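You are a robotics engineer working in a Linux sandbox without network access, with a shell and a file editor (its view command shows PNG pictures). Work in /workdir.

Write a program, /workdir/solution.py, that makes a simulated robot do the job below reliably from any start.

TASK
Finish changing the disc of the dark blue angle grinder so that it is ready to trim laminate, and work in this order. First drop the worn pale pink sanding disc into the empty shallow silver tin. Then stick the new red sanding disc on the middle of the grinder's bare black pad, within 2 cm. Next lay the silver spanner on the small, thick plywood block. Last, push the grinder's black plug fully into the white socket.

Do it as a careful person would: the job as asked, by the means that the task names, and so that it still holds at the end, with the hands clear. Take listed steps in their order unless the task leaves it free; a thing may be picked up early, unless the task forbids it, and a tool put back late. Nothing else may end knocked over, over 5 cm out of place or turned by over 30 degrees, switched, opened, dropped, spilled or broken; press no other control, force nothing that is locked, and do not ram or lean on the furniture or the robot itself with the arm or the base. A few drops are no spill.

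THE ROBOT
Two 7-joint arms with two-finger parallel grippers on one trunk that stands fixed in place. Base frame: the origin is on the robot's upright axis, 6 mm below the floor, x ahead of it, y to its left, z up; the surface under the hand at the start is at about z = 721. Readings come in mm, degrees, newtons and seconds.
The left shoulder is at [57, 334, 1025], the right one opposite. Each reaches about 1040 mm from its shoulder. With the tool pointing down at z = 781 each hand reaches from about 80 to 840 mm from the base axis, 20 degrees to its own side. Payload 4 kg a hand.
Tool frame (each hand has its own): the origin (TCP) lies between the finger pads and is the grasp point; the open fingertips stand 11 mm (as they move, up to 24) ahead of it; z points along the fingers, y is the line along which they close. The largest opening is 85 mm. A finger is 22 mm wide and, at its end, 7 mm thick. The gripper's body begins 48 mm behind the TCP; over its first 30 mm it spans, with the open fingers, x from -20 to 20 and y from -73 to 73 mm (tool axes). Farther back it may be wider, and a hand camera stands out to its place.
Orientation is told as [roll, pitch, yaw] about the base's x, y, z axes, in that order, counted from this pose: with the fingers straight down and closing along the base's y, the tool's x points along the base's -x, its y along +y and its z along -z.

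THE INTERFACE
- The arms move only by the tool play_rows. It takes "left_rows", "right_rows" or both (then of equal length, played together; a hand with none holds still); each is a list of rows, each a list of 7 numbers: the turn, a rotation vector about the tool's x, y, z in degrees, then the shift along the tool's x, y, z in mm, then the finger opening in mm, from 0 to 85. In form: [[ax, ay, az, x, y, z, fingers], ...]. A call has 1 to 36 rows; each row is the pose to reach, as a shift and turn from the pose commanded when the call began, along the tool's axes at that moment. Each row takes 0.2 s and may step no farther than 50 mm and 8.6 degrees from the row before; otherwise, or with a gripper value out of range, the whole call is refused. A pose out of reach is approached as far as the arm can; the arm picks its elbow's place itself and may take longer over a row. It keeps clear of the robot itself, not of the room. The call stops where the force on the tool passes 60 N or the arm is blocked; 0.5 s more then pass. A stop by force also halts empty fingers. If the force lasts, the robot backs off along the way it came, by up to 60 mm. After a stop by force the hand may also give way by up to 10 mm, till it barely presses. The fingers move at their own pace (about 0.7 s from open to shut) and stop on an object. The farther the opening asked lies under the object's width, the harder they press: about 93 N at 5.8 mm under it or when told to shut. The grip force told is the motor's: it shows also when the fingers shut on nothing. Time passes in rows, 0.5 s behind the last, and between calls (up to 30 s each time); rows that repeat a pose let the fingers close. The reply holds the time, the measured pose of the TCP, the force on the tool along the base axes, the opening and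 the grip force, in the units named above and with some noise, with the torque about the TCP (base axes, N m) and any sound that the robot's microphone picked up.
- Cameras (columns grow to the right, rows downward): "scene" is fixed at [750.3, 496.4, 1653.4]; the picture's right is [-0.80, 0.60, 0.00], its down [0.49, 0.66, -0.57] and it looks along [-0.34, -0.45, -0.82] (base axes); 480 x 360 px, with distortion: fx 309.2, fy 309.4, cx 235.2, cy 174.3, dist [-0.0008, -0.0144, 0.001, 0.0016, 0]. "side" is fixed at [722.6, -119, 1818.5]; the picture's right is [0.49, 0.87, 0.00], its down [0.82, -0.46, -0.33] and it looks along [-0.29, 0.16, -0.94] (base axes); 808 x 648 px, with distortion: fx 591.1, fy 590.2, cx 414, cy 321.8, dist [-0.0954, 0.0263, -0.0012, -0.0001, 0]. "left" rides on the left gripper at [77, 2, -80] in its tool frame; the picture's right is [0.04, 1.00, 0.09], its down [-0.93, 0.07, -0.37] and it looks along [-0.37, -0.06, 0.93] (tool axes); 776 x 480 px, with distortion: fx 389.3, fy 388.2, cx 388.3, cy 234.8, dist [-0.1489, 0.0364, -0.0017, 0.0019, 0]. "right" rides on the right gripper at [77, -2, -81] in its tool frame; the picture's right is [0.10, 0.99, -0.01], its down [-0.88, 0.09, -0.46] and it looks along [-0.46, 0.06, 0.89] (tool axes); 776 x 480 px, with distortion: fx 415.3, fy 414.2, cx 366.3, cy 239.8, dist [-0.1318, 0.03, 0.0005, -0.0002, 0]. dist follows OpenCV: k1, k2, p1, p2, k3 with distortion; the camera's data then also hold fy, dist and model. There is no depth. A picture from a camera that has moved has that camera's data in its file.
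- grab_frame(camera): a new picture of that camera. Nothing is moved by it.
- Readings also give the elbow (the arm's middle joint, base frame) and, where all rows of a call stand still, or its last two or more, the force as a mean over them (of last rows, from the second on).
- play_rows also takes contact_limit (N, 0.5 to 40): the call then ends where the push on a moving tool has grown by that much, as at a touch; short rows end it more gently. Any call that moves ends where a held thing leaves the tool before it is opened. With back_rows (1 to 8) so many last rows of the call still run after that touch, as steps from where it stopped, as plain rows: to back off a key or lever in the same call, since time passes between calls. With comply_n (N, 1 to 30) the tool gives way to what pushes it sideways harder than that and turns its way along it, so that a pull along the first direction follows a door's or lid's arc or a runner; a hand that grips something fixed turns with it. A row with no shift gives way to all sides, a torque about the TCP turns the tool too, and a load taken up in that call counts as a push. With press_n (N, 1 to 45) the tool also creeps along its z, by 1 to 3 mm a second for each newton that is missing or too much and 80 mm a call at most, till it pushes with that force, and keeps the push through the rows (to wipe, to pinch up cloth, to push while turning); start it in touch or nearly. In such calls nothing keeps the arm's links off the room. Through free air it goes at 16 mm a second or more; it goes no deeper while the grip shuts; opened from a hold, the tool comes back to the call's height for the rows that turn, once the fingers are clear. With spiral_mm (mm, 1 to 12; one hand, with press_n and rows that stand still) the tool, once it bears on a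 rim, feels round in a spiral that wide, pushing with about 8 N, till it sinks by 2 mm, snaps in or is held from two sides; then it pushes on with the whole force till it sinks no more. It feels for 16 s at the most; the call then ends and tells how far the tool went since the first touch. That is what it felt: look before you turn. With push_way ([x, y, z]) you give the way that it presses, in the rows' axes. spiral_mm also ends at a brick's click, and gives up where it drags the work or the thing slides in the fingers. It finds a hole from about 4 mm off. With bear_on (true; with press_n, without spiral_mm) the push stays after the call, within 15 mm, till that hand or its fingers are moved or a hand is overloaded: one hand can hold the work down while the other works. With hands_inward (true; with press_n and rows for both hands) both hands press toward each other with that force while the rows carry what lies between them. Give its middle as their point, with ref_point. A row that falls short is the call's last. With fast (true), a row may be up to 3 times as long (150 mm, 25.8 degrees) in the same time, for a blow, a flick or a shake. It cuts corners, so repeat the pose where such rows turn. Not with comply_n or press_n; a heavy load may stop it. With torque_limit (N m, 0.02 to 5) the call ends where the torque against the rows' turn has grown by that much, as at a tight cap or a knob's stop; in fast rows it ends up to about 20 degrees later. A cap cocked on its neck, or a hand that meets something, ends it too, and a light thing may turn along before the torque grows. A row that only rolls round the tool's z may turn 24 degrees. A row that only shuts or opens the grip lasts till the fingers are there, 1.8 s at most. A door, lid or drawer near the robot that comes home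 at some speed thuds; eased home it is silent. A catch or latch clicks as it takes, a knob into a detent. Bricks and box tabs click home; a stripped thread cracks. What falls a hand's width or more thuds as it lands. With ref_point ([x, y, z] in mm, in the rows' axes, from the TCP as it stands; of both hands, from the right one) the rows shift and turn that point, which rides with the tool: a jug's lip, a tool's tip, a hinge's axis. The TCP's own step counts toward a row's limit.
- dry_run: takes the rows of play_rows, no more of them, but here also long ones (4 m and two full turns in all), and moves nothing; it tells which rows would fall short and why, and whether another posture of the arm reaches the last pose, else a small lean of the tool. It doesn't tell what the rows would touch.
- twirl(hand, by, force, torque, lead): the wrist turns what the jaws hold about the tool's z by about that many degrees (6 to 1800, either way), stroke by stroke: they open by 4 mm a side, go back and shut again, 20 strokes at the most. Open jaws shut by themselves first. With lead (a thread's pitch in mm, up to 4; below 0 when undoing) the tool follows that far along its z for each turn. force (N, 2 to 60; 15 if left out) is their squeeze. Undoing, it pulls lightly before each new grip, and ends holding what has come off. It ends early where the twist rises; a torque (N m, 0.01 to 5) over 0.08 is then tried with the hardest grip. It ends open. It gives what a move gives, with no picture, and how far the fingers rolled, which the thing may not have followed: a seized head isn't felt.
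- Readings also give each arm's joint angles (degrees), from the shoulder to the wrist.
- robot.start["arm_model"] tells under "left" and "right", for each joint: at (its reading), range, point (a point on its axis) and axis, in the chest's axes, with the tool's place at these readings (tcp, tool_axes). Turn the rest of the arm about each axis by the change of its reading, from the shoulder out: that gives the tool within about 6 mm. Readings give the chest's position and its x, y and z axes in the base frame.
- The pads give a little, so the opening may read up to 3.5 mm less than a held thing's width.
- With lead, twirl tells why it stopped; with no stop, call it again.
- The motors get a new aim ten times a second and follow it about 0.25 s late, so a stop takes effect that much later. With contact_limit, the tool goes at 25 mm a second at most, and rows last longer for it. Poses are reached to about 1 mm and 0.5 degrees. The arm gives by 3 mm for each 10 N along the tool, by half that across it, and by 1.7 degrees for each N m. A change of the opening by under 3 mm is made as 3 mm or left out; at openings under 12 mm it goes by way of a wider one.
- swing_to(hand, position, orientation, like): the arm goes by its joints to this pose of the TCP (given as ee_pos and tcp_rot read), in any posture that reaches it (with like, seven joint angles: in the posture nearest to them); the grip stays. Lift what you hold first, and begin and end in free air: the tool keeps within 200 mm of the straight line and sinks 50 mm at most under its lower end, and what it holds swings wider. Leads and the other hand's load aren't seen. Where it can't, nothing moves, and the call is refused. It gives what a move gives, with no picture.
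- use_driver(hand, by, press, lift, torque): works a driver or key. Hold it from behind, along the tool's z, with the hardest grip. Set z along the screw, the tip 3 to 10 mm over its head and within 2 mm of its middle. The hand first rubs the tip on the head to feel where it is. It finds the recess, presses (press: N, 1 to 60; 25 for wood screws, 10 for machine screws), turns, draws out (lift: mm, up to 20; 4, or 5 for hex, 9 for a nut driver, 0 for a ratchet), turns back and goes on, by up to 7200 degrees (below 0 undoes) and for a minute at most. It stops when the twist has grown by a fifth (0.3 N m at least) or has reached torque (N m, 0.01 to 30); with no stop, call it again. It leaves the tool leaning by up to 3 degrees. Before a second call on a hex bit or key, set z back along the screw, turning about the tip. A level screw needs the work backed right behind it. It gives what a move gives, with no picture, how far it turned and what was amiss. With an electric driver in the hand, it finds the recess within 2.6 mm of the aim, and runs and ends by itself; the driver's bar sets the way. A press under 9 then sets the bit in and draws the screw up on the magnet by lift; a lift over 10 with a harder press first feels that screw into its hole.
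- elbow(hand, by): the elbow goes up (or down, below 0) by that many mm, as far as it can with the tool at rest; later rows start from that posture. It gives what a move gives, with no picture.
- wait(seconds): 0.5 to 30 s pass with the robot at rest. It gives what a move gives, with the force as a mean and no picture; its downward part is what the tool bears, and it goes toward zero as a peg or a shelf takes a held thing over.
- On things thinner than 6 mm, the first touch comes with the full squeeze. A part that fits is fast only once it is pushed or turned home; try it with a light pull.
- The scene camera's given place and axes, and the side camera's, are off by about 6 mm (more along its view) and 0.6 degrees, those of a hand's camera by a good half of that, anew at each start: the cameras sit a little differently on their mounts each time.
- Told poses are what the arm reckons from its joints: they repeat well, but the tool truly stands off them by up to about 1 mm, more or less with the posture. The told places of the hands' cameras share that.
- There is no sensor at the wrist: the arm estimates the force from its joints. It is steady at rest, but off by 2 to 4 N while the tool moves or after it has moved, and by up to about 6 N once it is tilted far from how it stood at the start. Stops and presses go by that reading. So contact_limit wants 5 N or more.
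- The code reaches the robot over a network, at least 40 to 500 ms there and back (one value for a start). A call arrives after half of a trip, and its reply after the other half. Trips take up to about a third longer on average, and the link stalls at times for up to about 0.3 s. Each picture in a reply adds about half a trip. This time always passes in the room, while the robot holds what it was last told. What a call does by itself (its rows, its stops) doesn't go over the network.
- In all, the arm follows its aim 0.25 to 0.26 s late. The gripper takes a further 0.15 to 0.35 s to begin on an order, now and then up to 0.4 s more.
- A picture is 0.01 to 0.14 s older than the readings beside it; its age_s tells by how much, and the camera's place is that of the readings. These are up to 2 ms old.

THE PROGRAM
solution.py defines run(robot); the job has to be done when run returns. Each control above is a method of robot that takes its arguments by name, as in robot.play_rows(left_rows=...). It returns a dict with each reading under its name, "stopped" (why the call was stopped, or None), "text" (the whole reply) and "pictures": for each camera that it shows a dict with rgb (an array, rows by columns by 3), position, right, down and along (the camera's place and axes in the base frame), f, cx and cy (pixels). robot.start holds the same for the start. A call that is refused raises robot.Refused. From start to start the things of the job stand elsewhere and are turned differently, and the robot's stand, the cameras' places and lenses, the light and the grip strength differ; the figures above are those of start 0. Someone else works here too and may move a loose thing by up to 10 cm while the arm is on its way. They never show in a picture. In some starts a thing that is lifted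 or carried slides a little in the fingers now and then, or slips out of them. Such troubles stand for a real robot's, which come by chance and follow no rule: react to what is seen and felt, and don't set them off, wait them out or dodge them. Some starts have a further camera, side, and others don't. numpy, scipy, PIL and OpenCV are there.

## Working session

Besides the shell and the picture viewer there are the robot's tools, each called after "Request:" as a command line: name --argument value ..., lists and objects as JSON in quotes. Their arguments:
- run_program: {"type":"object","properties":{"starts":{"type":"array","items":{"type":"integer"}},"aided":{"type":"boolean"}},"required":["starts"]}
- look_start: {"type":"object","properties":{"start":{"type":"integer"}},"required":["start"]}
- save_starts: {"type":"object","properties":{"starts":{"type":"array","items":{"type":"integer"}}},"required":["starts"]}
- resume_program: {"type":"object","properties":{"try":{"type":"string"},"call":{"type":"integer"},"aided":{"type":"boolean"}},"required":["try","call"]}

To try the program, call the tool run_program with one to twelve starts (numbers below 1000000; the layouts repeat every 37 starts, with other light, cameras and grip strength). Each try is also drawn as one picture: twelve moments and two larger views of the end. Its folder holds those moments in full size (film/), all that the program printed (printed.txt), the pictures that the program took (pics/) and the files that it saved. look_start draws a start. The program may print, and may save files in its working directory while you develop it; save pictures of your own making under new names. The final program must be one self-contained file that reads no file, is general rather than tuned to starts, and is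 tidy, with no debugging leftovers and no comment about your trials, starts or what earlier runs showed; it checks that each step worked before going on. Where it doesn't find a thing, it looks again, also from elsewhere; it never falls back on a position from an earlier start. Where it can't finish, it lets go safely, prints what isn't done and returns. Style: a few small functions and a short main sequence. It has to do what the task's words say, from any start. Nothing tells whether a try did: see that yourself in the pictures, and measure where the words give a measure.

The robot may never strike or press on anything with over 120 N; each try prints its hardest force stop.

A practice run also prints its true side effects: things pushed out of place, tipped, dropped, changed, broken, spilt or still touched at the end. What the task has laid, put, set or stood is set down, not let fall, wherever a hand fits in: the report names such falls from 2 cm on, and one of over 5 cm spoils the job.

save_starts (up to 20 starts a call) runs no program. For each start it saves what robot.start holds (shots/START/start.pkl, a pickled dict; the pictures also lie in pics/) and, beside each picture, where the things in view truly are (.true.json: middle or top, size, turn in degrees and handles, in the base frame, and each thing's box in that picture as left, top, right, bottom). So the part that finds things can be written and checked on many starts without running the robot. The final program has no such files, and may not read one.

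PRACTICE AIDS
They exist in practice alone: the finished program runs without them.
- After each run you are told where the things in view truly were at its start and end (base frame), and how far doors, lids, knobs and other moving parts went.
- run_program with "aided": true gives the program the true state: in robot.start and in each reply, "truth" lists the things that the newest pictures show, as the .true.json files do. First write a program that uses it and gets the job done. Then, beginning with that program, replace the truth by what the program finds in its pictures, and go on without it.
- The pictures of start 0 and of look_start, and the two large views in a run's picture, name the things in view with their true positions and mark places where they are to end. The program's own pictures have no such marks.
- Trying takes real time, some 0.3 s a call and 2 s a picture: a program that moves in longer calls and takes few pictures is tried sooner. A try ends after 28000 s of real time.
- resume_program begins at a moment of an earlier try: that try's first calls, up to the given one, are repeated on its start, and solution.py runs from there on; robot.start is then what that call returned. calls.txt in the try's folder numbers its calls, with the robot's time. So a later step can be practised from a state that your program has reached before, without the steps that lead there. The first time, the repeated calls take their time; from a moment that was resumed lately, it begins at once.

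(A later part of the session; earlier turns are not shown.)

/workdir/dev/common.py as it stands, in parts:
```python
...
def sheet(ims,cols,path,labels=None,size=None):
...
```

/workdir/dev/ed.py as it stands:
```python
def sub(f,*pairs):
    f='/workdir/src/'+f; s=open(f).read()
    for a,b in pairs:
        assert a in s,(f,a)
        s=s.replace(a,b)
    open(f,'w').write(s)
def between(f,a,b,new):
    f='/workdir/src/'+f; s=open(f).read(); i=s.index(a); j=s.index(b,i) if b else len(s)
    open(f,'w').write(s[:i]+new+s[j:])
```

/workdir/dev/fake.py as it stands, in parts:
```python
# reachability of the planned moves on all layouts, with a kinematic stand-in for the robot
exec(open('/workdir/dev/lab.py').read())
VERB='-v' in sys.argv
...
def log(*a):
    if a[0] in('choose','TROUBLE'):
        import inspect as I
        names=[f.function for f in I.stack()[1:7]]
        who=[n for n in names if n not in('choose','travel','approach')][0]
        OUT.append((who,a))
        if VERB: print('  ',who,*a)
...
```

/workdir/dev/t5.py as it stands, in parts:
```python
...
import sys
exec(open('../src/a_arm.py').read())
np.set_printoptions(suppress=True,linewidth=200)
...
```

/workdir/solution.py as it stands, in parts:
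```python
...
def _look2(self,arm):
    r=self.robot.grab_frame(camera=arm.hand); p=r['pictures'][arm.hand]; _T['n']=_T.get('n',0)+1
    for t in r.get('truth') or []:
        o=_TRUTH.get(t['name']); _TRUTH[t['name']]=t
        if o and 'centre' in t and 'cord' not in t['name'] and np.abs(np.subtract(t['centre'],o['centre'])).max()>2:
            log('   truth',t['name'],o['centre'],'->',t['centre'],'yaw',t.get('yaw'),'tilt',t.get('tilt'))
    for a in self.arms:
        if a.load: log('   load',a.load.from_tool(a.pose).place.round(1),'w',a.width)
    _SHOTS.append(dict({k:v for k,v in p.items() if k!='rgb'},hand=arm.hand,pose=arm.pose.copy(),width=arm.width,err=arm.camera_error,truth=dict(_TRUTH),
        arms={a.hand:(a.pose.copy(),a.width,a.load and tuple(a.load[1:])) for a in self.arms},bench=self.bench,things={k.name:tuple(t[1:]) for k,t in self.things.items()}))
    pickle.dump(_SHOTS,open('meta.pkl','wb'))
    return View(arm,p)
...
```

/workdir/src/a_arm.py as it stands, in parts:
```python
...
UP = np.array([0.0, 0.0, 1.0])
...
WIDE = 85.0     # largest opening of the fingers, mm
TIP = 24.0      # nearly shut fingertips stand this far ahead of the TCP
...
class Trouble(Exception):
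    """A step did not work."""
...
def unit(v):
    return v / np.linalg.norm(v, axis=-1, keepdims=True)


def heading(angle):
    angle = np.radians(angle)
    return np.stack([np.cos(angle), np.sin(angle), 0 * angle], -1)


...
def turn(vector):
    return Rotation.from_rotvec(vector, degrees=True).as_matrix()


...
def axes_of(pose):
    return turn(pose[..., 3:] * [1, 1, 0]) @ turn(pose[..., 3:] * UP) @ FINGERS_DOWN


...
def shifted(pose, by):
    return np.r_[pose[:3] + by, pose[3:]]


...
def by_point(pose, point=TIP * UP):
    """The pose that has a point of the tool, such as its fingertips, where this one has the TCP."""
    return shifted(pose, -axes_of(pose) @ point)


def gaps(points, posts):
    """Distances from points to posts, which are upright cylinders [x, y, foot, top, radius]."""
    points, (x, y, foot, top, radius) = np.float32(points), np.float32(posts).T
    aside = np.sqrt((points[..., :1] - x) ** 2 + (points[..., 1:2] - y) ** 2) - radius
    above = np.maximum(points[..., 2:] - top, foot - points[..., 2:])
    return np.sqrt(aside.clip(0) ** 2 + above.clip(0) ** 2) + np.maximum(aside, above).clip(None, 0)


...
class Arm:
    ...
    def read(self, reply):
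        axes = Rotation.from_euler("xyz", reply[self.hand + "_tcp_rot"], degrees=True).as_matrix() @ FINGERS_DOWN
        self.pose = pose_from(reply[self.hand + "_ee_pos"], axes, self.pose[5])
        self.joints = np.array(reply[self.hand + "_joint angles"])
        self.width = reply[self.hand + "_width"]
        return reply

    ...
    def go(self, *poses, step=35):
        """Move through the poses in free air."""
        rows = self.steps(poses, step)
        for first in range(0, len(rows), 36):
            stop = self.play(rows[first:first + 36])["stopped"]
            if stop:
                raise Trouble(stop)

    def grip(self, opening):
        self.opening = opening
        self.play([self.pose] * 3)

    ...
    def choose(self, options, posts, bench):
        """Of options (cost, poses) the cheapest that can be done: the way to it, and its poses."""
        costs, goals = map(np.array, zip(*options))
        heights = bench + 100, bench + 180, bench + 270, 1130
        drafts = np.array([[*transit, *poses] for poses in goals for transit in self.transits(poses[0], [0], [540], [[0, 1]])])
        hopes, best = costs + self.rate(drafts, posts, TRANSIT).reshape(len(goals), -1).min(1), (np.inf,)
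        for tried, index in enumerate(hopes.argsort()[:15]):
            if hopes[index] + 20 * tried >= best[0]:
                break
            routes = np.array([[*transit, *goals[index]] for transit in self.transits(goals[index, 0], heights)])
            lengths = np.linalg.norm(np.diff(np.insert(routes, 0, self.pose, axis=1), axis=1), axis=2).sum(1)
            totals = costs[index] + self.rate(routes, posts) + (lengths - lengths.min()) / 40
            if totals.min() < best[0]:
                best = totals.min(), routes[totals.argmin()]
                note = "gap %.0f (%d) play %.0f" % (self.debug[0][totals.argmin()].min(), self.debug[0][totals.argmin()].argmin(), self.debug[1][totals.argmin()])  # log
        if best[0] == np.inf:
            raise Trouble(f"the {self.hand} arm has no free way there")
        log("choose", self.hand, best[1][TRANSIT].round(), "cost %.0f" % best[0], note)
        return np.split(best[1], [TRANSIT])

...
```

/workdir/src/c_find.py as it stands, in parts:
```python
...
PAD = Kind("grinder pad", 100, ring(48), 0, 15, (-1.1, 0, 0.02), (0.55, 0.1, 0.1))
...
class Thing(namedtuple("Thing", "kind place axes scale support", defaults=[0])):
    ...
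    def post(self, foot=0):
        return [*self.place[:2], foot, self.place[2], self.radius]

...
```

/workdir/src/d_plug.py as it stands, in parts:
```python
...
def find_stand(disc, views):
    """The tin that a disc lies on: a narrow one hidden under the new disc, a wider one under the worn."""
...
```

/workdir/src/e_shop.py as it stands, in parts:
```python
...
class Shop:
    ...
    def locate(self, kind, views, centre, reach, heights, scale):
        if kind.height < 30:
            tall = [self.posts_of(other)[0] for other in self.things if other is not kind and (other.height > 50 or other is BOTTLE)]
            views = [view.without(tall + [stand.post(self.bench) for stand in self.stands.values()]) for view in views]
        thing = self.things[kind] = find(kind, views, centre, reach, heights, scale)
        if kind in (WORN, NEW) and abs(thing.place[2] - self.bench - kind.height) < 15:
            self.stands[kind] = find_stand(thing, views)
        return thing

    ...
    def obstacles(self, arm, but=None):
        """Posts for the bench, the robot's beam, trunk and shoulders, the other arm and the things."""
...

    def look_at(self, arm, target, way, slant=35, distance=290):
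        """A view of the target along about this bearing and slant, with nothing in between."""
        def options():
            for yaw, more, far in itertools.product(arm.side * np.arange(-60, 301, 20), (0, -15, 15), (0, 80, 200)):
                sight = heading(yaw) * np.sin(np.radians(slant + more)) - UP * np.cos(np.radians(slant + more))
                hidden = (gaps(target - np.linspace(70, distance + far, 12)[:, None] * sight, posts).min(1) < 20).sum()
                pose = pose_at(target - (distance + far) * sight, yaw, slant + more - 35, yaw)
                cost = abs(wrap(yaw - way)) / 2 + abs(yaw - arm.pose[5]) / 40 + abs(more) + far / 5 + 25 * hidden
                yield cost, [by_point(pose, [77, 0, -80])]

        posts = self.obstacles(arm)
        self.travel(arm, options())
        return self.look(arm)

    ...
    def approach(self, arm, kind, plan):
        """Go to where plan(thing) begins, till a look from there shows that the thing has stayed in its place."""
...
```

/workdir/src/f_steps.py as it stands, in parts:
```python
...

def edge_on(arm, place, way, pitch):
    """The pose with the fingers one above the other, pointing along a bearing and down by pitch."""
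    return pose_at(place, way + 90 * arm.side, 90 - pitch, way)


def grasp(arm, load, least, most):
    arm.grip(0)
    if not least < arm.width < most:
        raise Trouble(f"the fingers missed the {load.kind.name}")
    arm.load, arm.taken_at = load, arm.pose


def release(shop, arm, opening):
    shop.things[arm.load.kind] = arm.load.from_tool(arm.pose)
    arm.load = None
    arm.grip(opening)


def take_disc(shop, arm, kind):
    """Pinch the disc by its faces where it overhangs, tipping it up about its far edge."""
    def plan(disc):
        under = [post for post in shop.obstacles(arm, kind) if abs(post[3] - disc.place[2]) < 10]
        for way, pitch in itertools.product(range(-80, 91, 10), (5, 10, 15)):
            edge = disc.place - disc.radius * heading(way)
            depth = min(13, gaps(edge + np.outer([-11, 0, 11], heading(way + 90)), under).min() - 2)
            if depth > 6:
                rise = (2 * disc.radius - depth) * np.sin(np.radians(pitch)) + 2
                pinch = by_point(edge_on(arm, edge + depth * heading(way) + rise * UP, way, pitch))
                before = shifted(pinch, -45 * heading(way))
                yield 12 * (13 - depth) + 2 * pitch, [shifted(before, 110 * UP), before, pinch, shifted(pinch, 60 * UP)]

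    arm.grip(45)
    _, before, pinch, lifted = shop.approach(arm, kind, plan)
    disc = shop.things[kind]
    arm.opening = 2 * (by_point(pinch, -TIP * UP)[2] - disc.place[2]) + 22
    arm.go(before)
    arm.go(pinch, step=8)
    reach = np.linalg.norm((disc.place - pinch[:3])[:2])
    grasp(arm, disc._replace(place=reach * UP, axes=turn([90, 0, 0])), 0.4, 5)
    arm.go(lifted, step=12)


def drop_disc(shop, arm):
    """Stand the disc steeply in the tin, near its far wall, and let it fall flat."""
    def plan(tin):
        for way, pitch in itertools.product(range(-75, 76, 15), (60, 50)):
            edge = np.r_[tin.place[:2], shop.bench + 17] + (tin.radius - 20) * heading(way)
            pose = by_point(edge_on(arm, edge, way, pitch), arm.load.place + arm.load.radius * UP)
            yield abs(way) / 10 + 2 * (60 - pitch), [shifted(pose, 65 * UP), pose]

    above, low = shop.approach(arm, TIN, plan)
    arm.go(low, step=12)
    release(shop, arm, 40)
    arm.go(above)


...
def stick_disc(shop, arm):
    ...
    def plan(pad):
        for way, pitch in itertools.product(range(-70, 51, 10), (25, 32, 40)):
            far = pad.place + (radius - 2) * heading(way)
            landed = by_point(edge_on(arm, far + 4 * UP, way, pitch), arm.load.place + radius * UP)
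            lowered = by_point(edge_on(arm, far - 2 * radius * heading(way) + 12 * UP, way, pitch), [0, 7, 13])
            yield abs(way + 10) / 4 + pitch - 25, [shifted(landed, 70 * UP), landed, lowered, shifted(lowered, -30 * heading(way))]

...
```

```bash
cd /workdir && cut -c1-220 runs/018_start0/log.txt; echo; cut -c1-200 runs/018_start1/log.txt | grep -v choose | head -90
```

```text
   54 c30 p12 find grinder pad 12 [614.9 421.7 815.7] 0.35 0.88 scale 0.98
   54 c30 p12 find grinder 12 [479.8 407.4 762.8] 0.17 0.54 scale 0.98
   54 c30 p12 find worn disc 12 [504.6 -61.6 835.7] 0.68 0.76 scale 0.96
   54 c30 p12 find new disc 12 [472.1 121.5 789.4] 0.88 0.98 scale 0.95
   54 c30 p12 find shallow tin 12 [727.6 -24.1 768.8] 0.53 0.90 scale 0.99
   54 c30 p12 find screw tub 12 [ 686.3 -180.6  796.8] 0.37 0.90 scale 0.96
   54 c30 p12 find glue bottle 12 [552.8 274.7 730.9] 0.38 0.65 scale 0.99
   54 c30 p12 find plywood block 12 [377.6 263.3 737.9] 0.63 0.90 scale 0.93
   54 c30 p12 find socket 12 [ 399.4 -367.5  760.9] 0.62 0.91 scale 0.96
   54 c30 p12 find spanner 12 [671.4 132.4 724.3] 0.53 0.72 scale 0.94
   54 c30 p12 flips [(np.float64(-0.95), np.float32(0.94), np.float32(0.005)), (np.float64(0.97), np.float32(0.94), np.float32(0.007))]
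   54 c30 p12 find plug 12 [ 484.1 -461.4  749.2] 0.60 0.94 scale 0.98
   54 c30 p12 choose left [ 520. -150.  993.    0.    0.  100.] cost 5 gap 42 (18) play 12
   81 c32 p13 choose left [421. -92. 993.   0.  -0.  20.] cost 6 gap 128 (13) play 32
   85 c34 p14 choose left [436.  -4. 993.  -0.  -0. -40.] cost 2 gap 129 (13) play 21
   89 c36 p15 find worn disc 3 [504.6 -62.  835.7] 0.28 0.58 scale 0.96
   91 c37 p15 choose left [ 423. -131.  967.   51.  -61.  130.] cost 120 gap 6 (5) play 11
   99 c39 p16 stayed worn disc [-1.6 -1.2] 0.6
  106 c42 p16    . left [ 457.3 -102.2  857.4   50.9  -61.5  129.5] w 1.2 F [-0.2, 2.0, -1.0]  
  107 c43 p16    . left [ 456.6 -101.4  916.7   51.3  -61.3  130.3] w 1.2 F [0.5, 0.8, -1.4]  
  107 c43 p16 choose left [712. -24. 898.   0. -30.  90.] cost 0 gap 22 (14) play 33
  109 c44 p16    . left [568.1 -67.2 909.4  29.1 -47.8 112.9] w 0.0 F [0.4, 1.4, -0.3]  stopped in row 8 (left hand): the held thing left the tool; the commanded pose is now the measured one
  109 c44 p16 TROUBLE worn disc stopped in row 8 (left hand): the held thing left the tool; the commanded pose is now the measured one
  111 c45 p16    . left [568.  -66.9 909.   29.1 -47.8 113. ] w 0.0 F [1.1, 0.6, -0.2]  
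  112 c46 p16 choose left [ 620.  -85. 1050.  -15.   -3.  100.] cost 35 gap 10 (13) play 15
  116 c48 p16    truth used sanding disc [503.0, -62.0, 835.0] -> [592.0, 19.0, 722.0] yaw 12.0 tilt 0
  116 c48 p17 choose left [ 544.  -98. 1032.    0.   -0.   40.] cost 4 gap 129 (13) play 13
  120 c50 p18 choose left [ 528.  -10. 1032.   -0.   -0.  -20.] cost 9 gap 127 (13) play 23
  124 c52 p19 find worn disc 3 [591.2  18.1 723.3] 0.27 0.62 scale 0.92
  124 c52 p19 choose left [523.  75. 881.  -0.  -0. -40.] cost 5 gap 47 (5) play 14
  127 c54 p19    truth laminate chip [642.0, -248.0, 722.0] -> [687.0, 275.0, 722.0] yaw -103.0 tilt 0
  127 c54 p20 choose left [502.  18. 881.   0.  -0.   0.] cost 22 gap 22 (5) play 26
  131 c56 p20    truth laminate chip [687.0, 275.0, 722.0] -> [642.0, -248.0, 722.0] yaw -122.0 tilt 0
  131 c56 p21 choose left [607. -70. 881.   0.   0. 100.] cost 8 gap 24 (5) play 26
  136 c58 p22 find worn disc 3 [591.3  18.1 723.8] 0.17 0.47 scale 0.92

   56 c30 p12 find grinder pad 12 [714.5 343.6 801.1] 0.57 0.88 scale 0.97
   56 c30 p12 find grinder 12 [595.5 347.9 752. ] 0.21 0.66 scale 0.98
   56 c30 p12 find worn disc 12 [ 542.4 -112.2  819.9] 0.68 0.77 scale 0.94
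   56 c30 p12 find new disc 12 [535.1  70.6 776.6] 0.89 0.99 scale 0.93
   56 c30 p12 find shallow tin 12 [ 756.4 -127.9  755.7] 0.52 0.95 scale 0.97
   56 c30 p12 find screw tub 12 [ 769.5 -270.4  782.8] 0.54 0.89 scale 0.95
   56 c30 p12 find glue bottle 12 [703.6 200.9 718.4] 0.40 0.73 scale 0.99
   56 c30 p12 find plywood block 12 [441.2 202.2 726. ] 0.70 0.91 scale 1.02
   56 c30 p12 find socket 12 [ 398.  -395.3  749. ] 0.66 0.93 scale 0.94
   56 c30 p12 find spanner 12 [679.7  29.9 711.6] 0.46 0.70 scale 0.94
   56 c30 p12 flips [(np.float64(-0.97), np.float32(0.92), np.float32(0.009)), (np.float64(0.99), np.float32(0.88), np.float32(0.024))]
   56 c30 p12 find plug 12 [ 435.5 -159.5  739.1] 0.25 0.88 scale 0.96
   93 c36 p14    truth laminate chip [651.0, -297.0, 711.0] -> [763.0, 175.0, 711.0] yaw -127.0 tilt 0
   93 c36 p15 find worn disc 3 [ 541.2 -111.7  823. ] 0.56 0.63 scale 0.95
  100 c39 p15    truth laminate chip [763.0, 175.0, 711.0] -> [651.0, -297.0, 711.0] yaw 141.0 tilt 0
  100 c39 p16 stayed worn disc [-2.2  0.4] 0.83
  107 c42 p16    . right [ 481.6 -100.7  853.7  -12.7  -73.7  -99.8] w 0.0 F [0.4, 1.6, 1.8]  
  107 c42 p16 TROUBLE worn disc the fingers missed the worn disc
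  117 c46 p16    truth laminate chip [651.0, -297.0, 711.0] -> [763.0, 175.0, 711.0] yaw -127.0 tilt 0
  122 c48 p17    truth laminate chip [763.0, 175.0, 711.0] -> [651.0, -297.0, 711.0] yaw 141.0 tilt 0
  125 c50 p19 find worn disc 3 [ 543.3 -112.6  821.5] 0.51 0.37 scale 0.94
  133 c53 p20 stayed worn disc [ 0.4 -0.7] 0.65
  139 c56 p20    . right [ 502.8 -161.1  834.    64.9  -54.7  -40. ] w 1.3 F [1.6, -2.5, 0.7]  
  141 c57 p20    . right [ 502.  -160.7  892.8   65.2  -54.9  -40.2] w 1.3 F [3.6, -1.7, 0.9]  
  146 c58 p20    . right [ 739.8 -127.3  885.2    0.2  -30.3  -89.5] w 1.3 F [1.8, 0.4, 1.8]  
  146 c59 p20    truth used sanding disc [542.0, -113.0, 821.0] -> [771.0, -126.0, 830.0] yaw 59.0 tilt 61
  146 c59 p20    truth laminate chip [651.0, -297.0, 711.0] -> [763.0, 175.0, 711.0] yaw -127.0 tilt 0
  146 c59 p20    load [ 771.7 -127.1  830.6] w 1.3
  146 c59 p21 stayed shallow tin [-0.8  1.6] 0.47
  148 c60 p21    . right [ 739.5 -128.5  821.1    0.   -29.8  -90.1] w 1.3 F [0.9, 0.3, 2.3]  
  155 c64 p21    truth used sanding disc [771.0, -126.0, 830.0] -> [762.0, -127.0, 714.0] yaw 39.0 tilt 0
  155 c64 p21    truth laminate chip [763.0, 175.0, 711.0] -> [651.0, -297.0, 711.0] yaw 141.0 tilt 0
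  155 c64 p21    truth laminate chip [651.0, -297.0, 711.0] -> [763.0, 175.0, 711.0] yaw -127.0 tilt 0
  158 c66 p22    truth laminate chip [763.0, 175.0, 711.0] -> [651.0, -297.0, 711.0] yaw 141.0 tilt 0
  158 c66 p22    truth laminate chip [651.0, -297.0, 711.0] -> [763.0, 175.0, 711.0] yaw -127.0 tilt 0
  162 c68 p23    truth laminate chip [763.0, 175.0, 711.0] -> [651.0, -297.0, 711.0] yaw 141.0 tilt 0
  162 c68 p23    truth laminate chip [651.0, -297.0, 711.0] -> [763.0, 175.0, 711.0] yaw -127.0 tilt 0
  162 c68 p24 find worn disc 3 [ 760.9 -126.8  715.5] 0.15 0.69 scale 0.97
  185 c76 p26    truth laminate chip [763.0, 175.0, 711.0] -> [651.0, -297.0, 711.0] yaw 141.0 tilt 0
  185 c76 p27 find new disc 3 [535.5  70.6 776.7] 0.65 0.98 scale 0.94
  185 c76 p27 on pad [-179.  -272.9  -24.4]
  194 c79 p28 stayed new disc [ 0.5 -1.5] 0.98
  201 c82 p28    . left [515.5 126.1 805.7 -70.7 -25.6  19.9] w 0.0 F [-0.8, 2.4, 3.1]  stopped in row 3 (left hand): the held thing left the tool; the commanded pose is now the measured one
  201 c82 p28 TROUBLE new disc the fingers missed the new disc
  210 c86 p28    truth new coarse disc [536.0, 71.0, 777.0] -> [539.0, 63.0, 777.0] yaw 89.0 tilt 0
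  214 c88 p29    truth laminate chip [651.0, -297.0, 711.0] -> [763.0, 175.0, 711.0] yaw -127.0 tilt 0
  218 c90 p30    truth laminate chip [763.0, 175.0, 711.0] -> [651.0, -297.0, 711.0] yaw 141.0 tilt 0
  218 c90 p31 find new disc 3 [538.4  62.7 776.8] 0.64 0.64 scale 0.94
  218 c90 p31 on pad [-176.1 -280.8  -24.3]
  227 c93 p32 stayed new disc [ 0.1 -1.6] 0.98
  233 c96 p32    . left [518.7 118.  806.6 -70.3 -25.8  20. ] w 0.0 F [-1.6, 1.8, 1.6]  
  233 c96 p32 TROUBLE new disc the fingers missed the new disc
  242 c100 p32    truth new coarse disc [539.0, 63.0, 777.0] -> [541.0, 56.0, 777.0] yaw 89.0 tilt 0
  246 c102 p33    truth laminate chip [651.0, -297.0, 711.0] -> [763.0, 175.0, 711.0] yaw -127.0 tilt 0
  251 c104 p34    truth laminate chip [763.0, 175.0, 711.0] -> [651.0, -297.0, 711.0] yaw 141.0 tilt 0
  251 c104 p35 find new disc 3 [541.3  55.5 776.9] 0.64 0.64 scale 0.94
  251 c104 p35 on pad [-173.2 -288.   -24.2]
  257 c107 p35    truth laminate chip [651.0, -297.0, 711.0] -> [763.0, 175.0, 711.0] yaw -127.0 tilt 0
  257 c107 p36 stayed new disc [1.5 0.7] 0.96
  263 c110 p36    . left [489.3  26.1 797.2  39.7 -69.2 120.1] w 1.3 F [1.0, -2.4, -2.7]  
  265 c111 p36    . left [490.3  26.1 857.5  40.  -69.4 119.7] w 1.3 F [0.1, -2.9, -2.7]  
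  273 c112 p36    . left [665.8 361.6 918.1 -22.3 -61.3  70. ] w 1.3 F [-0.1, -0.9, 0.9]  
  273 c113 p36    truth new coarse disc [541.0, 56.0, 777.0] -> [721.0, 342.0, 891.0] yaw 43.0 tilt 25
  273 c113 p36    truth laminate chip [763.0, 175.0, 711.0] -> [770.0, 272.0, 711.0] yaw 68.0 tilt 0
  273 c113 p36    truth laminate chip [770.0, 272.0, 711.0] -> [763.0, 175.0, 711.0] yaw -127.0 tilt 0
  273 c113 p36    load [716.3 343.2 893.3] w 1.3
  273 c113 p37 stayed grinder pad [ 2.8 -1.3] 0.66
  274 c114 p37    . left [666.1 360.8 861.3 -22.4 -61.   70. ] w 1.3 F [0.1, -0.1, 0.3]  
  276 c115 p37    . left [666.6 360.7 850.5 -22.2 -61.   70.1] w 1.3 F [-0.1, 0.1, 3.0]  
  288 c120 p37    truth new coarse disc [721.0, 342.0, 891.0] -> [721.0, 342.0, 805.0] yaw 41.0 tilt 0
  288 c120 p37    truth laminate chip [763.0, 175.0, 711.0] -> [770.0, 272.0, 711.0] yaw 68.0 tilt 0
  291 c122 p38    truth laminate chip [770.0, 272.0, 711.0] -> [763.0, 175.0, 711.0] yaw -127.0 tilt 0
  297 c124 p39    truth laminate chip [763.0, 175.0, 711.0] -> [770.0, 272.0, 711.0] yaw 68.0 tilt 0
  297 c124 p39    truth laminate chip [770.0, 272.0, 711.0] -> [763.0, 175.0, 711.0] yaw -127.0 tilt 0
  297 c124 p40 find new disc 3 [720.  341.3 790.2] 0.07 0.26 scale 0.92
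  349 c149 p52 find new disc 12 [719.2 342.  803.5] 0.67 0.94 scale 0.95
  358 c151 p52    truth laminate chip [763.0, 175.0, 711.0] -> [770.0, 272.0, 711.0] yaw 68.0 tilt 0
  358 c151 p52    truth laminate chip [770.0, 272.0, 711.0] -> [763.0, 175.0, 711.0] yaw -127.0 tilt 0
  361 c153 p53    truth laminate chip [763.0, 175.0, 711.0] -> [770.0, 272.0, 711.0] yaw 68.0 tilt 0
  361 c153 p53    truth laminate chip [770.0, 272.0, 711.0] -> [763.0, 175.0, 711.0] yaw -127.0 tilt 0
  367 c155 p54    truth laminate chip [763.0, 175.0, 711.0] -> [770.0, 272.0, 711.0] yaw 68.0 tilt 0
  367 c155 p54    truth laminate chip [770.0, 272.0, 711.0] -> [763.0, 175.0, 711.0] yaw -127.0 tilt 0
  367 c155 p55 TROUBLE new disc the new disc is not to be seen
  372 c159 p55    truth laminate chip [763.0, 175.0, 711.0] -> [770.0, 272.0, 711.0] yaw 68.0 tilt 0
  372 c159 p55    truth laminate chip [770.0, 272.0, 711.0] -> [763.0, 175.0, 711.0] yaw -127.0 tilt 0
  378 c161 p56    truth laminate chip [763.0, 175.0, 711.0] -> [770.0, 272.0, 711.0] yaw 68.0 tilt 0
  378 c161 p56    truth laminate chip [770.0, 272.0, 711.0] -> [763.0, 175.0, 711.0] yaw -127.0 tilt 0
  381 c163 p57    truth laminate chip [763.0, 175.0, 711.0] -> [770.0, 272.0, 711.0] yaw 68.0 tilt 0
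  381 c163 p57    truth laminate chip [770.0, 272.0, 711.0] -> [763.0, 175.0, 711.0] yaw -127.0 tilt 0
  381 c163 p58 find new disc 3 [720.8 341.3 804.5] 0.42 0.53 scale 0.94
```

```bash
cd /workdir/dev && sed -i "s/and 'cord' not in t\['name'\]/and t['name'] not in('grinder cord','laminate chip')/" logging.txt && cat > pics.py <<'E'
import sys
from common import *
run=sorted(glob.glob(f'/workdir/runs/*_start{sys.argv[1]}' if '_' not in sys.argv[1] else '/workdir/runs/%03d_start%d'%tuple(map(int,sys.argv[1].split('_')))))[-1]
fs=[f for f in sorted(glob.glob(run+'/pics/*.png')) if not os.path.basename(f).startswith('000')]
idx=[i for a in sys.argv[2].split(',') for i in (range(int(a.split('-')[0]),int(a.split('-')[1])+1) if '-' in a else [int(a)]) if i<len(fs)]
cols=int(sys.argv[3]) if len(sys.argv)>3 else 3
print(run,len(fs),'pictures'); w=min(776,1560//cols)
sheet([cv2.imread(fs[i])[:,:,::-1] for i in idx],cols,'/tmp/a.png',[f'{i}:'+os.path.basename(fs[i])[:-4] for i in idx],(w,w*480//776))
E
python3 pics.py 1 15,16,17,18,27,28,29,30,37,38,39,58,59,60,12,13 4; grep -n choose ../runs/018_start1/log.txt | head -40 | cut -c1-130;  grep -v "truth lam" ../runs/018_start1/log.txt | grep -A12 "p58 on pad" | cut -c1-200
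```

```text
/workdir/runs/018_start1 166 pictures
13:   56 c30 p12 choose right [ 458. -143.  977.    0.   -0.   20.] cost 6 gap 126 (13) play 16
14:   85 c32 p13 choose right [474. -55. 977.  -0.  -0. -40.] cost 4 gap 129 (13) play 44
15:   88 c34 p14 choose right [ 587.  -35.  977.   -0.    0. -120.] cost 4 gap 104 (18) play 34
18:   95 c37 p15 choose right [ 437.  -93.  963.  -13.  -74. -100.] cost 113 gap 8 (5) play 10
23:  112 c44 p16 choose right [ 586.  -34.  981.   -0.    0. -120.] cost 3 gap 52 (2) play 28
25:  117 c46 p17 choose right [473. -54. 981.  -0.  -0. -40.] cost 5 gap 125 (5) play 39
27:  122 c48 p18 choose right [ 457. -142.  981.    0.   -0.   20.] cost 4 gap 127 (13) play 34
29:  127 c51 p19 choose right [ 474. -196.  943.   65.  -55.  -40.] cost 161 gap 4 (5) play 2
33:  141 c57 p20 choose right [ 740. -128.  886.    0.  -30.  -90.] cost 0 gap 23 (14) play 13
40:  151 c62 p21 choose right [703. -71. 924.  -0.  -0. -40.] cost 43 gap 96 (13) play 13
44:  155 c64 p22 choose right [703. -71. 924.  -0.  -0. -40.] cost 7 gap 110 (5) play 13
47:  158 c66 p23 choose right [ 682. -128.  924.    0.   -0.    0.] cost 18 gap 94 (5) play 9
51:  162 c68 p24 choose right [ 420. -480. 1140.    0.   -0.  -70.] cost 0 gap 111 (5) play 15
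52:  171 c70 p24 choose left [451. 101. 934.  -0.  -0. -20.] cost 8 gap 125 (14) play 16
53:  177 c72 p25 choose left [467.  13. 934.   0.  -0.  40.] cost 2 gap 93 (5) play 49
54:  181 c74 p26 choose left [580.  -7. 934.   0.   0. 120.] cost 6 gap 82 (5) play 38
58:  188 c77 p27 choose left [500. 168. 916. -70. -26.  20.] cost 82 gap 9 (6) play 12
62:  205 c84 p28 choose left [452. 101. 934.  -0.  -0. -20.] cost 5 gap 120 (14) play 35
64:  210 c86 p29 choose left [467.  13. 934.   0.  -0.  40.] cost 2 gap 104 (5) play 46
66:  214 c88 p30 choose left [580.  -7. 934.   0.   0. 120.] cost 6 gap 84 (5) play 37
70:  220 c91 p31 choose left [503. 160. 916. -70. -26.  20.] cost 82 gap 9 (6) play 20
74:  238 c98 p32 choose left [454.  93. 934.  -0.  -0. -20.] cost 6 gap 119 (14) play 35
76:  242 c100 p33 choose left [470.   5. 934.   0.  -0.  40.] cost 2 gap 99 (5) play 43
78:  246 c102 p34 choose left [583. -15. 934.   0.   0. 120.] cost 7 gap 82 (5) play 35
82:  253 c105 p35 choose left [451.   3. 907.  40. -69. 120.] cost 80 gap 7 (6) play 31
87:  265 c111 p36 choose left [666. 361. 920. -22. -61.  70.] cost 48 gap 7 (7) play 20
96:  283 c118 p37 choose left [628. 342. 983.   0.  -0.   0.] cost 2 gap 48 (18) play 21
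99:  288 c120 p38 choose left [633. 312. 983.   0.  -0.  20.] cost 26 gap 31 (18) play 29
101:  291 c122 p39 choose left [ 752.  313. 1001.  -10.  -11.  140.] cost 21 gap 16 (18) play 32
105:  297 c124 p40 choose left [ 420.  480. 1140.    0.   -0.   70.] cost 0 gap 40 (18) play 23
107:  349 c149 p52 choose left [630. 342. 961.   0.  -0.   0.] cost 7 gap 32 (18) play 10
110:  358 c151 p53 choose left [635. 311. 961.   0.  -0.  20.] cost 26 gap 19 (18) play 30
113:  361 c153 p54 choose left [754. 313. 979. -10. -11. 140.] cost 26 gap 14 (18) play 36
117:  370 c157 p55 choose left [754. 313. 979. -10. -11. 140.] cost 23 gap 13 (18) play 36
120:  372 c159 p56 choose left [630. 342. 961.   0.  -0.   0.] cost 47 gap 19 (18) play 9
123:  378 c161 p57 choose left [630. 342. 961.   0.  -0.   0.] cost 6 gap 40 (18) play 10
129:  384 c164 p58 choose left [721. 341. 888.  -0.   0. 210.] cost 22 gap 12 (14) play 21
134:  397 c168 p58 choose left [ 420.  480. 1140.    0.   -0.   70.] cost 0 gap 22 (18) play 25
137:  404 c170 p58 choose left [702. -10. 887. -13.  -7. 120.] cost 21 gap 23 (18) play 23
141:  410 c172 p59 choose left [611. -28. 869.   0.  -0.  40.] cost 4 gap 34 (5) play 37
  381 c163 p58 on pad [ 6.4 -2.3  3.4]
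  384 c164 p58    . left [630.4 341.7 962.1   0.4  -0.1  -0.3] w 0.0 F [-0.2, -0.4, 2.1]  
  384 c164 p58 choose left [721. 341. 888.  -0.   0. 210.] cost 22 gap 12 (14) play 21
  392 c165 p58    . left [720.  341.2 887.5  -0.4   0.  210.1] w 0.0 F [0.0, -0.8, -0.4]  
  393 c166 p58    . left [721.7 341.7 840.4   0.3   0.2 210.1] w 0.0 F [-0.1, -0.9, 1.9]  
  396 c167 p58    . left [721.4 341.2 829.7   0.2  -0.2 210.1] w 0.0 F [0.0, -0.4, 2.8]  stopped in row 12 (left hand): the force on the tool changed by as much as was asked; the commanded pose now li
  397 c168 p58    . left [721.2 341.8 888.1  -0.2  -0.  210.1] w 0.0 F [-0.5, -0.6, 0.2]  
  397 c168 p58 choose left [ 420.  480. 1140.    0.   -0.   70.] cost 0 gap 22 (18) play 25
  402 c169 p58    . left [ 419.9  481.6 1139.9    0.1    0.1   69.7] w 0.0 F [1.7, -0.2, 0.0]  
  404 c170 p58    . left [ 420.5  480.4 1139.6    0.1    0.1   69.8] w 0.0 F [0.6, 0.3, 0.7]  
  404 c170 p58 choose left [702. -10. 887. -13.  -7. 120.] cost 21 gap 23 (18) play 23
  410 c171 p58    . left [703.7  -9.3 888.3 -13.2  -7.6 120.2] w 0.0 F [-0.3, -0.6, 2.0]  
  410 c172 p59 choose left [611. -28. 869.   0.  -0.  40.] cost 4 gap 34 (5) play 37
```

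View /tmp/a.png

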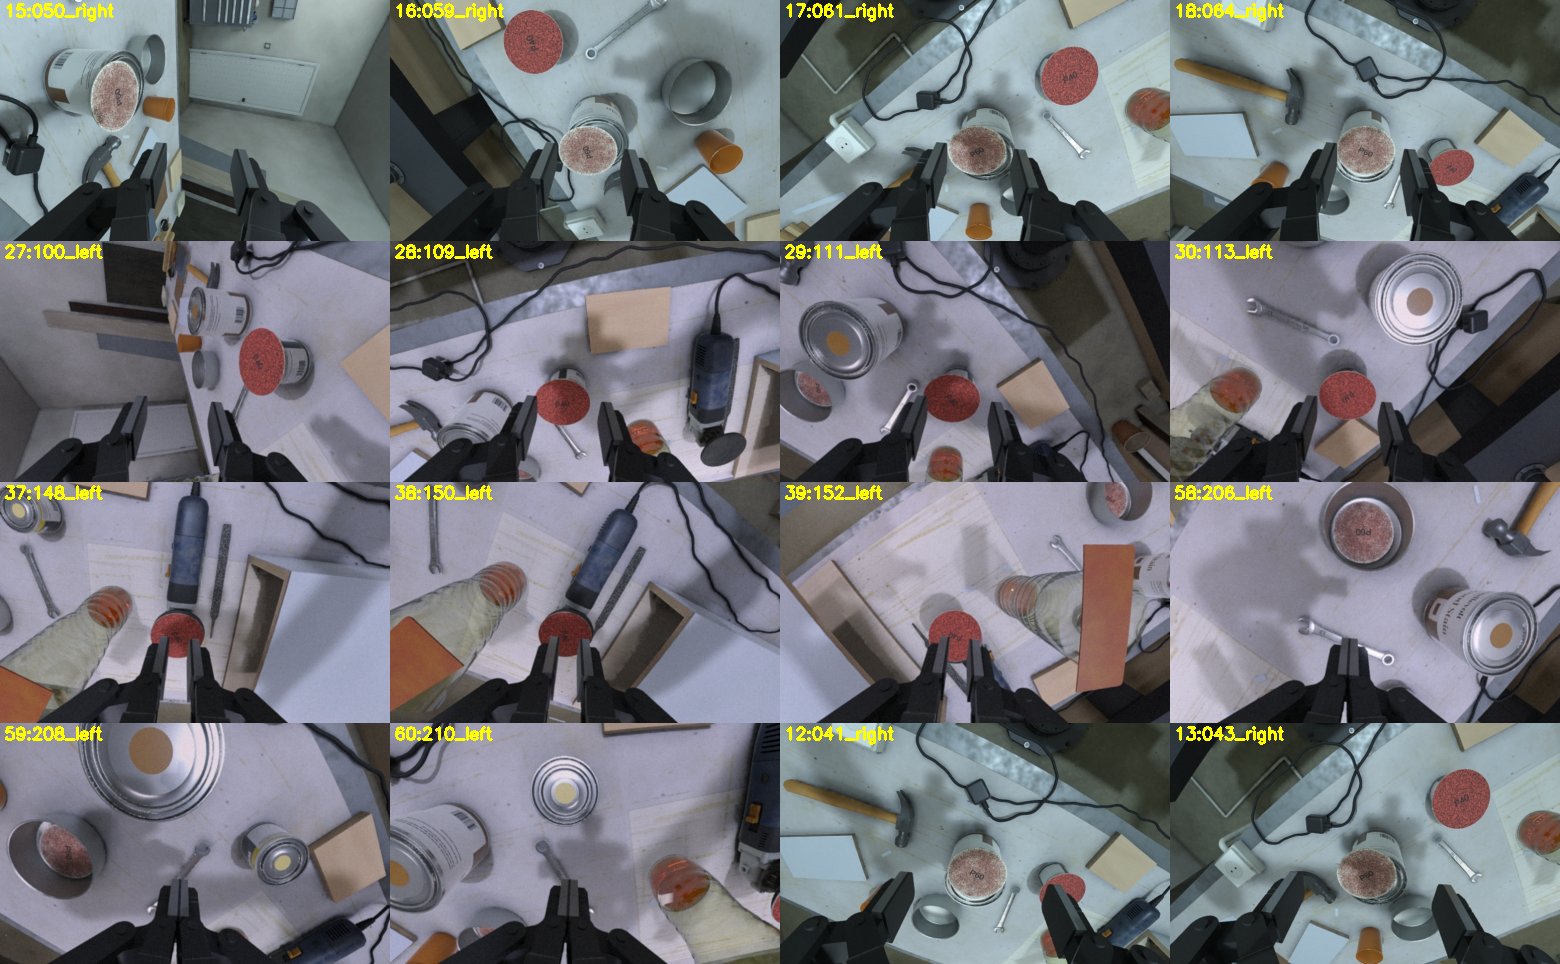

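```bash
cd /workdir/dev && python3 - <<'E'
from ed import *
sub('e_shop.py',("yaw, slant + more - 35, yaw)","yaw, slant + more - (15 if arm.load else 27), yaw)"),
("slant=35, distance=290","slant=32, distance=290"),
("        posts = self.obstacles(arm)\n","        if not arm.load and arm.opening < WIDE:\n            arm.grip(WIDE)\n        posts = self.obstacles(arm)\n"),
('''            self.stands[kind] = find_stand(thing, views)
''','''            if not any(gaps(thing.place, [under.post()]) < 8 for under in (self.things[PAD], *self.stands.values())):
                self.stands[kind] = find_stand(thing, views)
                log("stand", self.stands[kind].place.round())
'''))
sub('a_arm.py',('''        costs, goals = map(np.array, zip(*options))
''','''        options = list(options)
        if not options:
            raise Trouble("there is no hold for the fingers")
        costs, goals = map(np.array, zip(*options))
'''))
between('f_steps.py',"def take_disc(","def drop_disc(",'''def take_disc(shop, arm, kind):
    """Pinch the disc where it overhangs, tipping it up about its far edge; draw it out and take a deeper hold."""
    def plan(disc):
        under = [post for post in shop.obstacles(arm, kind) if abs(post[3] - disc.place[2]) < 10]
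        for way, pitch in itertools.product(range(-80, 91, 10), (5, 10, 14)):
            edge = disc.place - disc.radius * heading(way)
            depth = min(14, gaps(edge + np.outer([-11, 0, 11], heading(way + 90)), under).min() - 1.5)
            if depth > 7:
                rise = (2 * disc.radius - depth) * np.sin(np.radians(pitch)) + 2
                pinch = by_point(edge_on(arm, edge + depth * heading(way), way, pitch), [0, arm.side * rise, TIP])
                before = shifted(pinch, -45 * heading(way))
                yield 12 * (14 - depth) + 3 * pitch, [shifted(before, 110 * UP), before, pinch, shifted(pinch, 60 * UP)]

    arm.grip(45)
    _, before, pinch, lifted = shop.approach(arm, kind, plan)
    disc, way = shop.things[kind], unit((pinch - before)[:3])
    arm.opening = opening = 2 * (by_point(pinch, -TIP * UP)[2] - disc.place[2]) + 20
    arm.go(before)
    arm.go(pinch, step=8)
    far_edge = (disc.place + disc.radius * way - pinch[:3]) @ axes_of(pinch)[:, 2]
    load = disc._replace(place=(far_edge - disc.radius) * UP, axes=turn([90, 0, 0]))
    grasp(arm, load, 0.4, 5)
    arm.go(shifted(pinch, -DRAW * way), step=5)
    release(shop, arm, opening - 8)
    arm.go(pinch, step=5)
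    grasp(arm, load._replace(place=load.place - DRAW * UP), 0.4, 5)
    arm.go(lifted, step=12)


''')
sub('f_steps.py',("def edge_on(","DRAW = 14.0     # how much deeper the second hold on a disc is, mm\n\n\ndef edge_on("),("[0, 7, 13]","[0, arm.side * 7, 13]"))
E
python3 - <<'E'
exec(open('/workdir/dev/lab.py').read().replace('from common','import sys; sys.path.insert(0,"/workdir/dev")\nfrom common'))
class A: side=1
print(axes_of(edge_on(A,[0,0,0],0,10)))
E
for s in 13 3 23; do python3 fake.py $s -x | tail -n +3 | cut -c1-170; done
```

```text
[[ 0.   -0.17  0.98]
 [-1.    0.    0.  ]
 [-0.   -0.98 -0.17]]
   route 8.045791625976562 7.4613756412051035
      leg 0 [723. 128. 987.   9. -13.  79.] gap,ball,post (28, 5, 13) [ 661.  260. 1076. 1126.   81.] miss 0 [ 12.  56. -40.  39.  47.  87.  66.] minq2 56
      leg 1 [500. 128. 987.   0.  -0. -37.] gap,ball,post (18, 5, 13) [ 661.  260. 1076. 1126.   81.] miss 0 [-12.  46. -74.  82.  44.  85. 156.] minq2 46
      leg 2 [500. 255. 987.   0.   0. -37.] gap,ball,post (35, 14, 13) [ 661.  260. 1076. 1126.   81.] miss 0 [-33.  45. -80.  89.  44.  83. 168.] minq2 45
      leg 3 [478. 255. 987.  24.   3. -37.] gap,ball,post (36, 14, 13) [ 661.  260. 1076. 1126.   81.] miss 0 [-11.  44. -67.  86.  50. 100. 159.] minq2 43
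      leg 4 [478. 255. 957.  24.   3. -37.] gap,ball,post (47, 26, 6) [549. 132. 807. 883.  39.] miss 0 [-11.  46. -65.  89.  51.  96. 156.] minq2 44
      leg 5 [478. 255. 863.  24.   3. -37.] gap,ball,post (11, 8, 14) [477. 265. 807. 825.  84.] miss 0 [ -9.  53. -61.  95.  58.  87. 149.] minq2 46
   route -78.33132553100586 44.5134827550428
      leg 0 [723. 128. 945.   9. -13.  79.] gap,ball,post (30, 14, 13) [ 661.  260. 1076. 1126.   81.] miss 0 [ 10.  57. -40.  45.  48.  81.  62.] minq2 57
      leg 1 [723. 128. 945.   9. -13.  79.] gap,ball,post (28, 27, 12) [ 661.  260.  807. 1121.   52.] miss 0 [ 10.  57. -40.  45.  48.  81.  62.] minq2 57
      leg 2 [481. 274. 957. -22.   9. 293.] gap,ball,post (-57, 17, 12) [ 661.  260.  807. 1121.   52.] miss 0 [ -16.   29.  -13.   91.  -16.   72. -102.] minq2 29
      leg 3 [481. 274. 957. -22.   9. 293.] gap,ball,post (46, 14, 13) [ 661.  260. 1076. 1126.   81.] miss 0 [ -16.   29.  -13.   91.  -16.   72. -102.] minq2 29
      leg 4 [481. 274. 957. -22.   9. 293.] gap,ball,post (46, 14, 13) [ 661.  260. 1076. 1126.   81.] miss 0 [ -16.   29.  -13.   91.  -16.   72. -102.] minq2 29
      leg 5 [481. 274. 863. -22.   9. 293.] gap,ball,post (11, 0, 14) [477. 265. 807. 825.  84.] miss 0 [-16.  37. -13.  98. -16.  58. -98.] minq2 30
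   route -64.17962074279785 29.13117776909305
      leg 0 [713.  33. 951.   7. -19.  20.] gap,ball,post (31, 5, 13) [ 695.  175. 1062. 1112.   79.] miss 0 [ 17.  59. -49.  43.  59.  82. 111.] minq2 59
      leg 1 [380.  33. 951.   0.  -0. 264.] gap,ball,post (36, 5, 13) [ 695.  175. 1062. 1112.   79.] miss 0 [  33.   24.  -14.   96.    6.   61. -133.] minq2 24
      leg 2 [380.  72. 934.  -0.  -0. 264.] gap,ball,post (112, 0, 0) [   0.    0.    0.  798. 2000.] miss 0 [  29.   22.  -13.  103.    6.   56. -129.] minq2 22
      leg 3 [809.  72. 934.  -3. -24. 264.] gap,ball,post (-55, 17, 12) [ 695.  175.  798. 1106.   51.] miss 0 [  19.   58.   -7.   37.   14.   62. -110.] minq2 24
      leg 4 [809.  72. 934.  -3. -24. 264.] gap,ball,post (-29, 13, 13) [ 695.  175. 1062. 1112.   79.] miss 0 [  19.   58.   -7.   37.   14.   62. -110.] minq2 58
      leg 5 [809.  72. 840.  -3. -24. 264.] gap,ball,post (-39, 18, 13) [ 695.  175. 1062. 1112.   79.] miss 0 [  19.   62.   -6.   46.   15.   49. -113.] minq2 59
   route -39.15914249420166 28.25399224128469
      leg 0 [713.  33. 951.   7. -19.  20.] gap,ball,post (31, 5, 13) [ 695.  175. 1062. 1112.   79.] miss 0 [ 17.  59. -49.  43.  59.  82. 111.] minq2 59
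      leg 1 [713.  33. 951.   7. -19.  20.] gap,ball,post (31, 5, 13) [ 695.  175. 1062. 1112.   79.] miss 0 [ 17.  59. -49.  43.  59.  82. 111.] minq2 59
      leg 2 [809.  72. 934.  -3. -24.  84.] gap,ball,post (-26, 15, 13) [ 695.  175. 1062. 1112.   79.] miss 0 [ 10.  64. -45.  36.  52.  68.  58.] minq2 60
      leg 3 [809.  72. 934.  -3. -24.  84.] gap,ball,post (-26, 15, 13) [ 695.  175. 1062. 1112.   79.] miss 0 [ 10.  64. -45.  36.  52.  68.  58.] minq2 64
      leg 4 [809.  72. 934.  -3. -24.  84.] gap,ball,post (-26, 15, 13) [ 695.  175. 1062. 1112.   79.] miss 0 [ 10.  64. -45.  36.  52.  68.  58.] minq2 64
      leg 5 [809.  72. 840.  -3. -24.  84.] gap,ball,post (-39, 18, 13) [ 695.  175. 1062. 1112.   79.] miss 0 [  9.  68. -43.  45.  55.  58.  52.] minq2 64
   route -4.279785633087158 23.50001836566037
      leg 0 [ 403. -310.  901.    5.    1. -260.] gap,ball,post (137, 0, 15) [ 392. -342.  700.  740.   57.] miss 0 [  7.  17.  10. 117. -10.  48. -70.] minq2 17
      leg 1 [ 403. -310.  901.    5.    1. -260.] gap,ball,post (137, 0, 15) [ 392. -342.  700.  740.   57.] miss 0 [  7.  17.  10. 117. -10.  48. -70.] minq2 17
      leg 2 [ 417. -263.  860.   19.   22. -177.] gap,ball,post (87, 0, 15) [ 392. -342.  700.  740.   57.] miss 0 [-14.  38. -15.  99. -10.  66.  10.] minq2 18
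      leg 3 [ 417. -263.  860.   19.   22. -177.] gap,ball,post (87, 0, 15) [ 392. -342.  700.  740.   57.] miss 0 [-14.  38. -15.  99. -10.  66.  10.] minq2 38
      leg 4 [ 417. -263.  860.   19.   22. -177.] gap,ball,post (87, 0, 15) [ 392. -342.  700.  740.   57.] miss 0 [-14.  38. -15.  99. -10.  66.  10.] minq2 38
      leg 5 [ 417. -263.  790.   19.   22. -177.] gap,ball,post (18, 0, 15) [ 392. -342.  700.  740.   57.] miss 0 [-13.  46. -14. 102. -10.  56.  12.] minq2 39
      leg 6 [ 400. -249.  751.   19.   22. -177.] gap,ball,post (-4, 2, 15) [ 392. -342.  700.  740.   57.] miss 0 [-12.  50. -14. 105. -10.  49.  12.] minq2 46
      leg 7 [ 400. -249.  870.   19.   22. -177.] gap,ball,post (3, 2, 15) [ 392. -342.  700.  740.   57.] miss 0 [-13.  36. -15. 102. -11.  65.   8.] minq2 36
      leg 8 [ 410. -340.  854.   -4.   45. -175.] gap,ball,post (91, 0, 15) [ 392. -342.  700.  740.   57.] miss 0 [-2. 53. -6. 79.  6. 93. -0.] minq2 37
      leg 9 [ 410. -340.  794.   -4.   45. -175.] gap,ball,post (31, 0, 15) [ 392. -342.  700.  740.   57.] miss 0 [-2. 58. -6. 80.  6. 87. -1.] minq2 53
   route -36.2396240234375 36.642208559357336
      leg 0 [ 403. -310.  901.    5.    1. -260.] gap,ball,post (137, 0, 15) [ 392. -342.  700.  740.   57.] miss 0 [  7.  17.  10. 117. -10.  48. -70.] minq2 17
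      leg 1 [ 500. -310.  901.    5.    1. -155.] gap,ball,post (135, 0, 15) [ 392. -342.  700.  740.   57.] miss 0 [-11.  28. -14.  99.   2.  54.  22.] minq2 17
      leg 2 [ 500. -299.  880.   60.   15. -155.] gap,ball,post (116, 1, 15) [ 392. -342.  700.  740.   57.] miss 0 [-41.  60. -30.  81. -25.  80.  54.] minq2 30
      leg 3 [ 406. -299.  880.   60.   15. -155.] gap,ball,post (100, 1, 15) [ 392. -342.  700.  740.   57.] miss 0 [-48.  54. -30. 100. -24.  73.  62.] minq2 54
      leg 4 [ 406. -299.  830.   60.   15. -155.] gap,ball,post (50, 1, 15) [ 392. -342.  700.  740.   57.] miss 0 [-48.  60. -28. 100. -22.  68.  65.] minq2 55
      leg 5 [ 406. -299.  760.   60.   15. -155.] gap,ball,post (-17, 3, 15) [ 392. -342.  700.  740.   57.] miss 0 [-46.  69. -26.  97. -21.  63.  68.] minq2 61
      leg 6 [ 396. -260.  739.   60.   15. -155.] gap,ball,post (-36, 4, 15) [ 392. -342.  700.  740.   57.] miss 0 [-44.  71. -27. 101. -22.  56.  70.] minq2 69
      leg 7 [ 396. -260.  870.   60.   15. -155.] gap,ball,post (-27, 3, 15) [ 392. -342.  700.  740.   57.] miss 0 [-47.  55. -32. 106. -26.  66.  62.] minq2 55
      leg 8 [ 403. -341.  856.   -3.   30. -175.] gap,ball,post (86, 0, 15) [ 392. -342.  700.  740.   57.] miss 0 [-3. 41. -5. 94.  5. 75.  0.] minq2 39
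      leg 9 [ 403. -341.  796.   -3.   30. -175.] gap,ball,post (31, 0, 15) [ 392. -342.  700.  740.   57.] miss 0 [-3. 47. -5. 96.  6. 68. -0.] minq2 41
```

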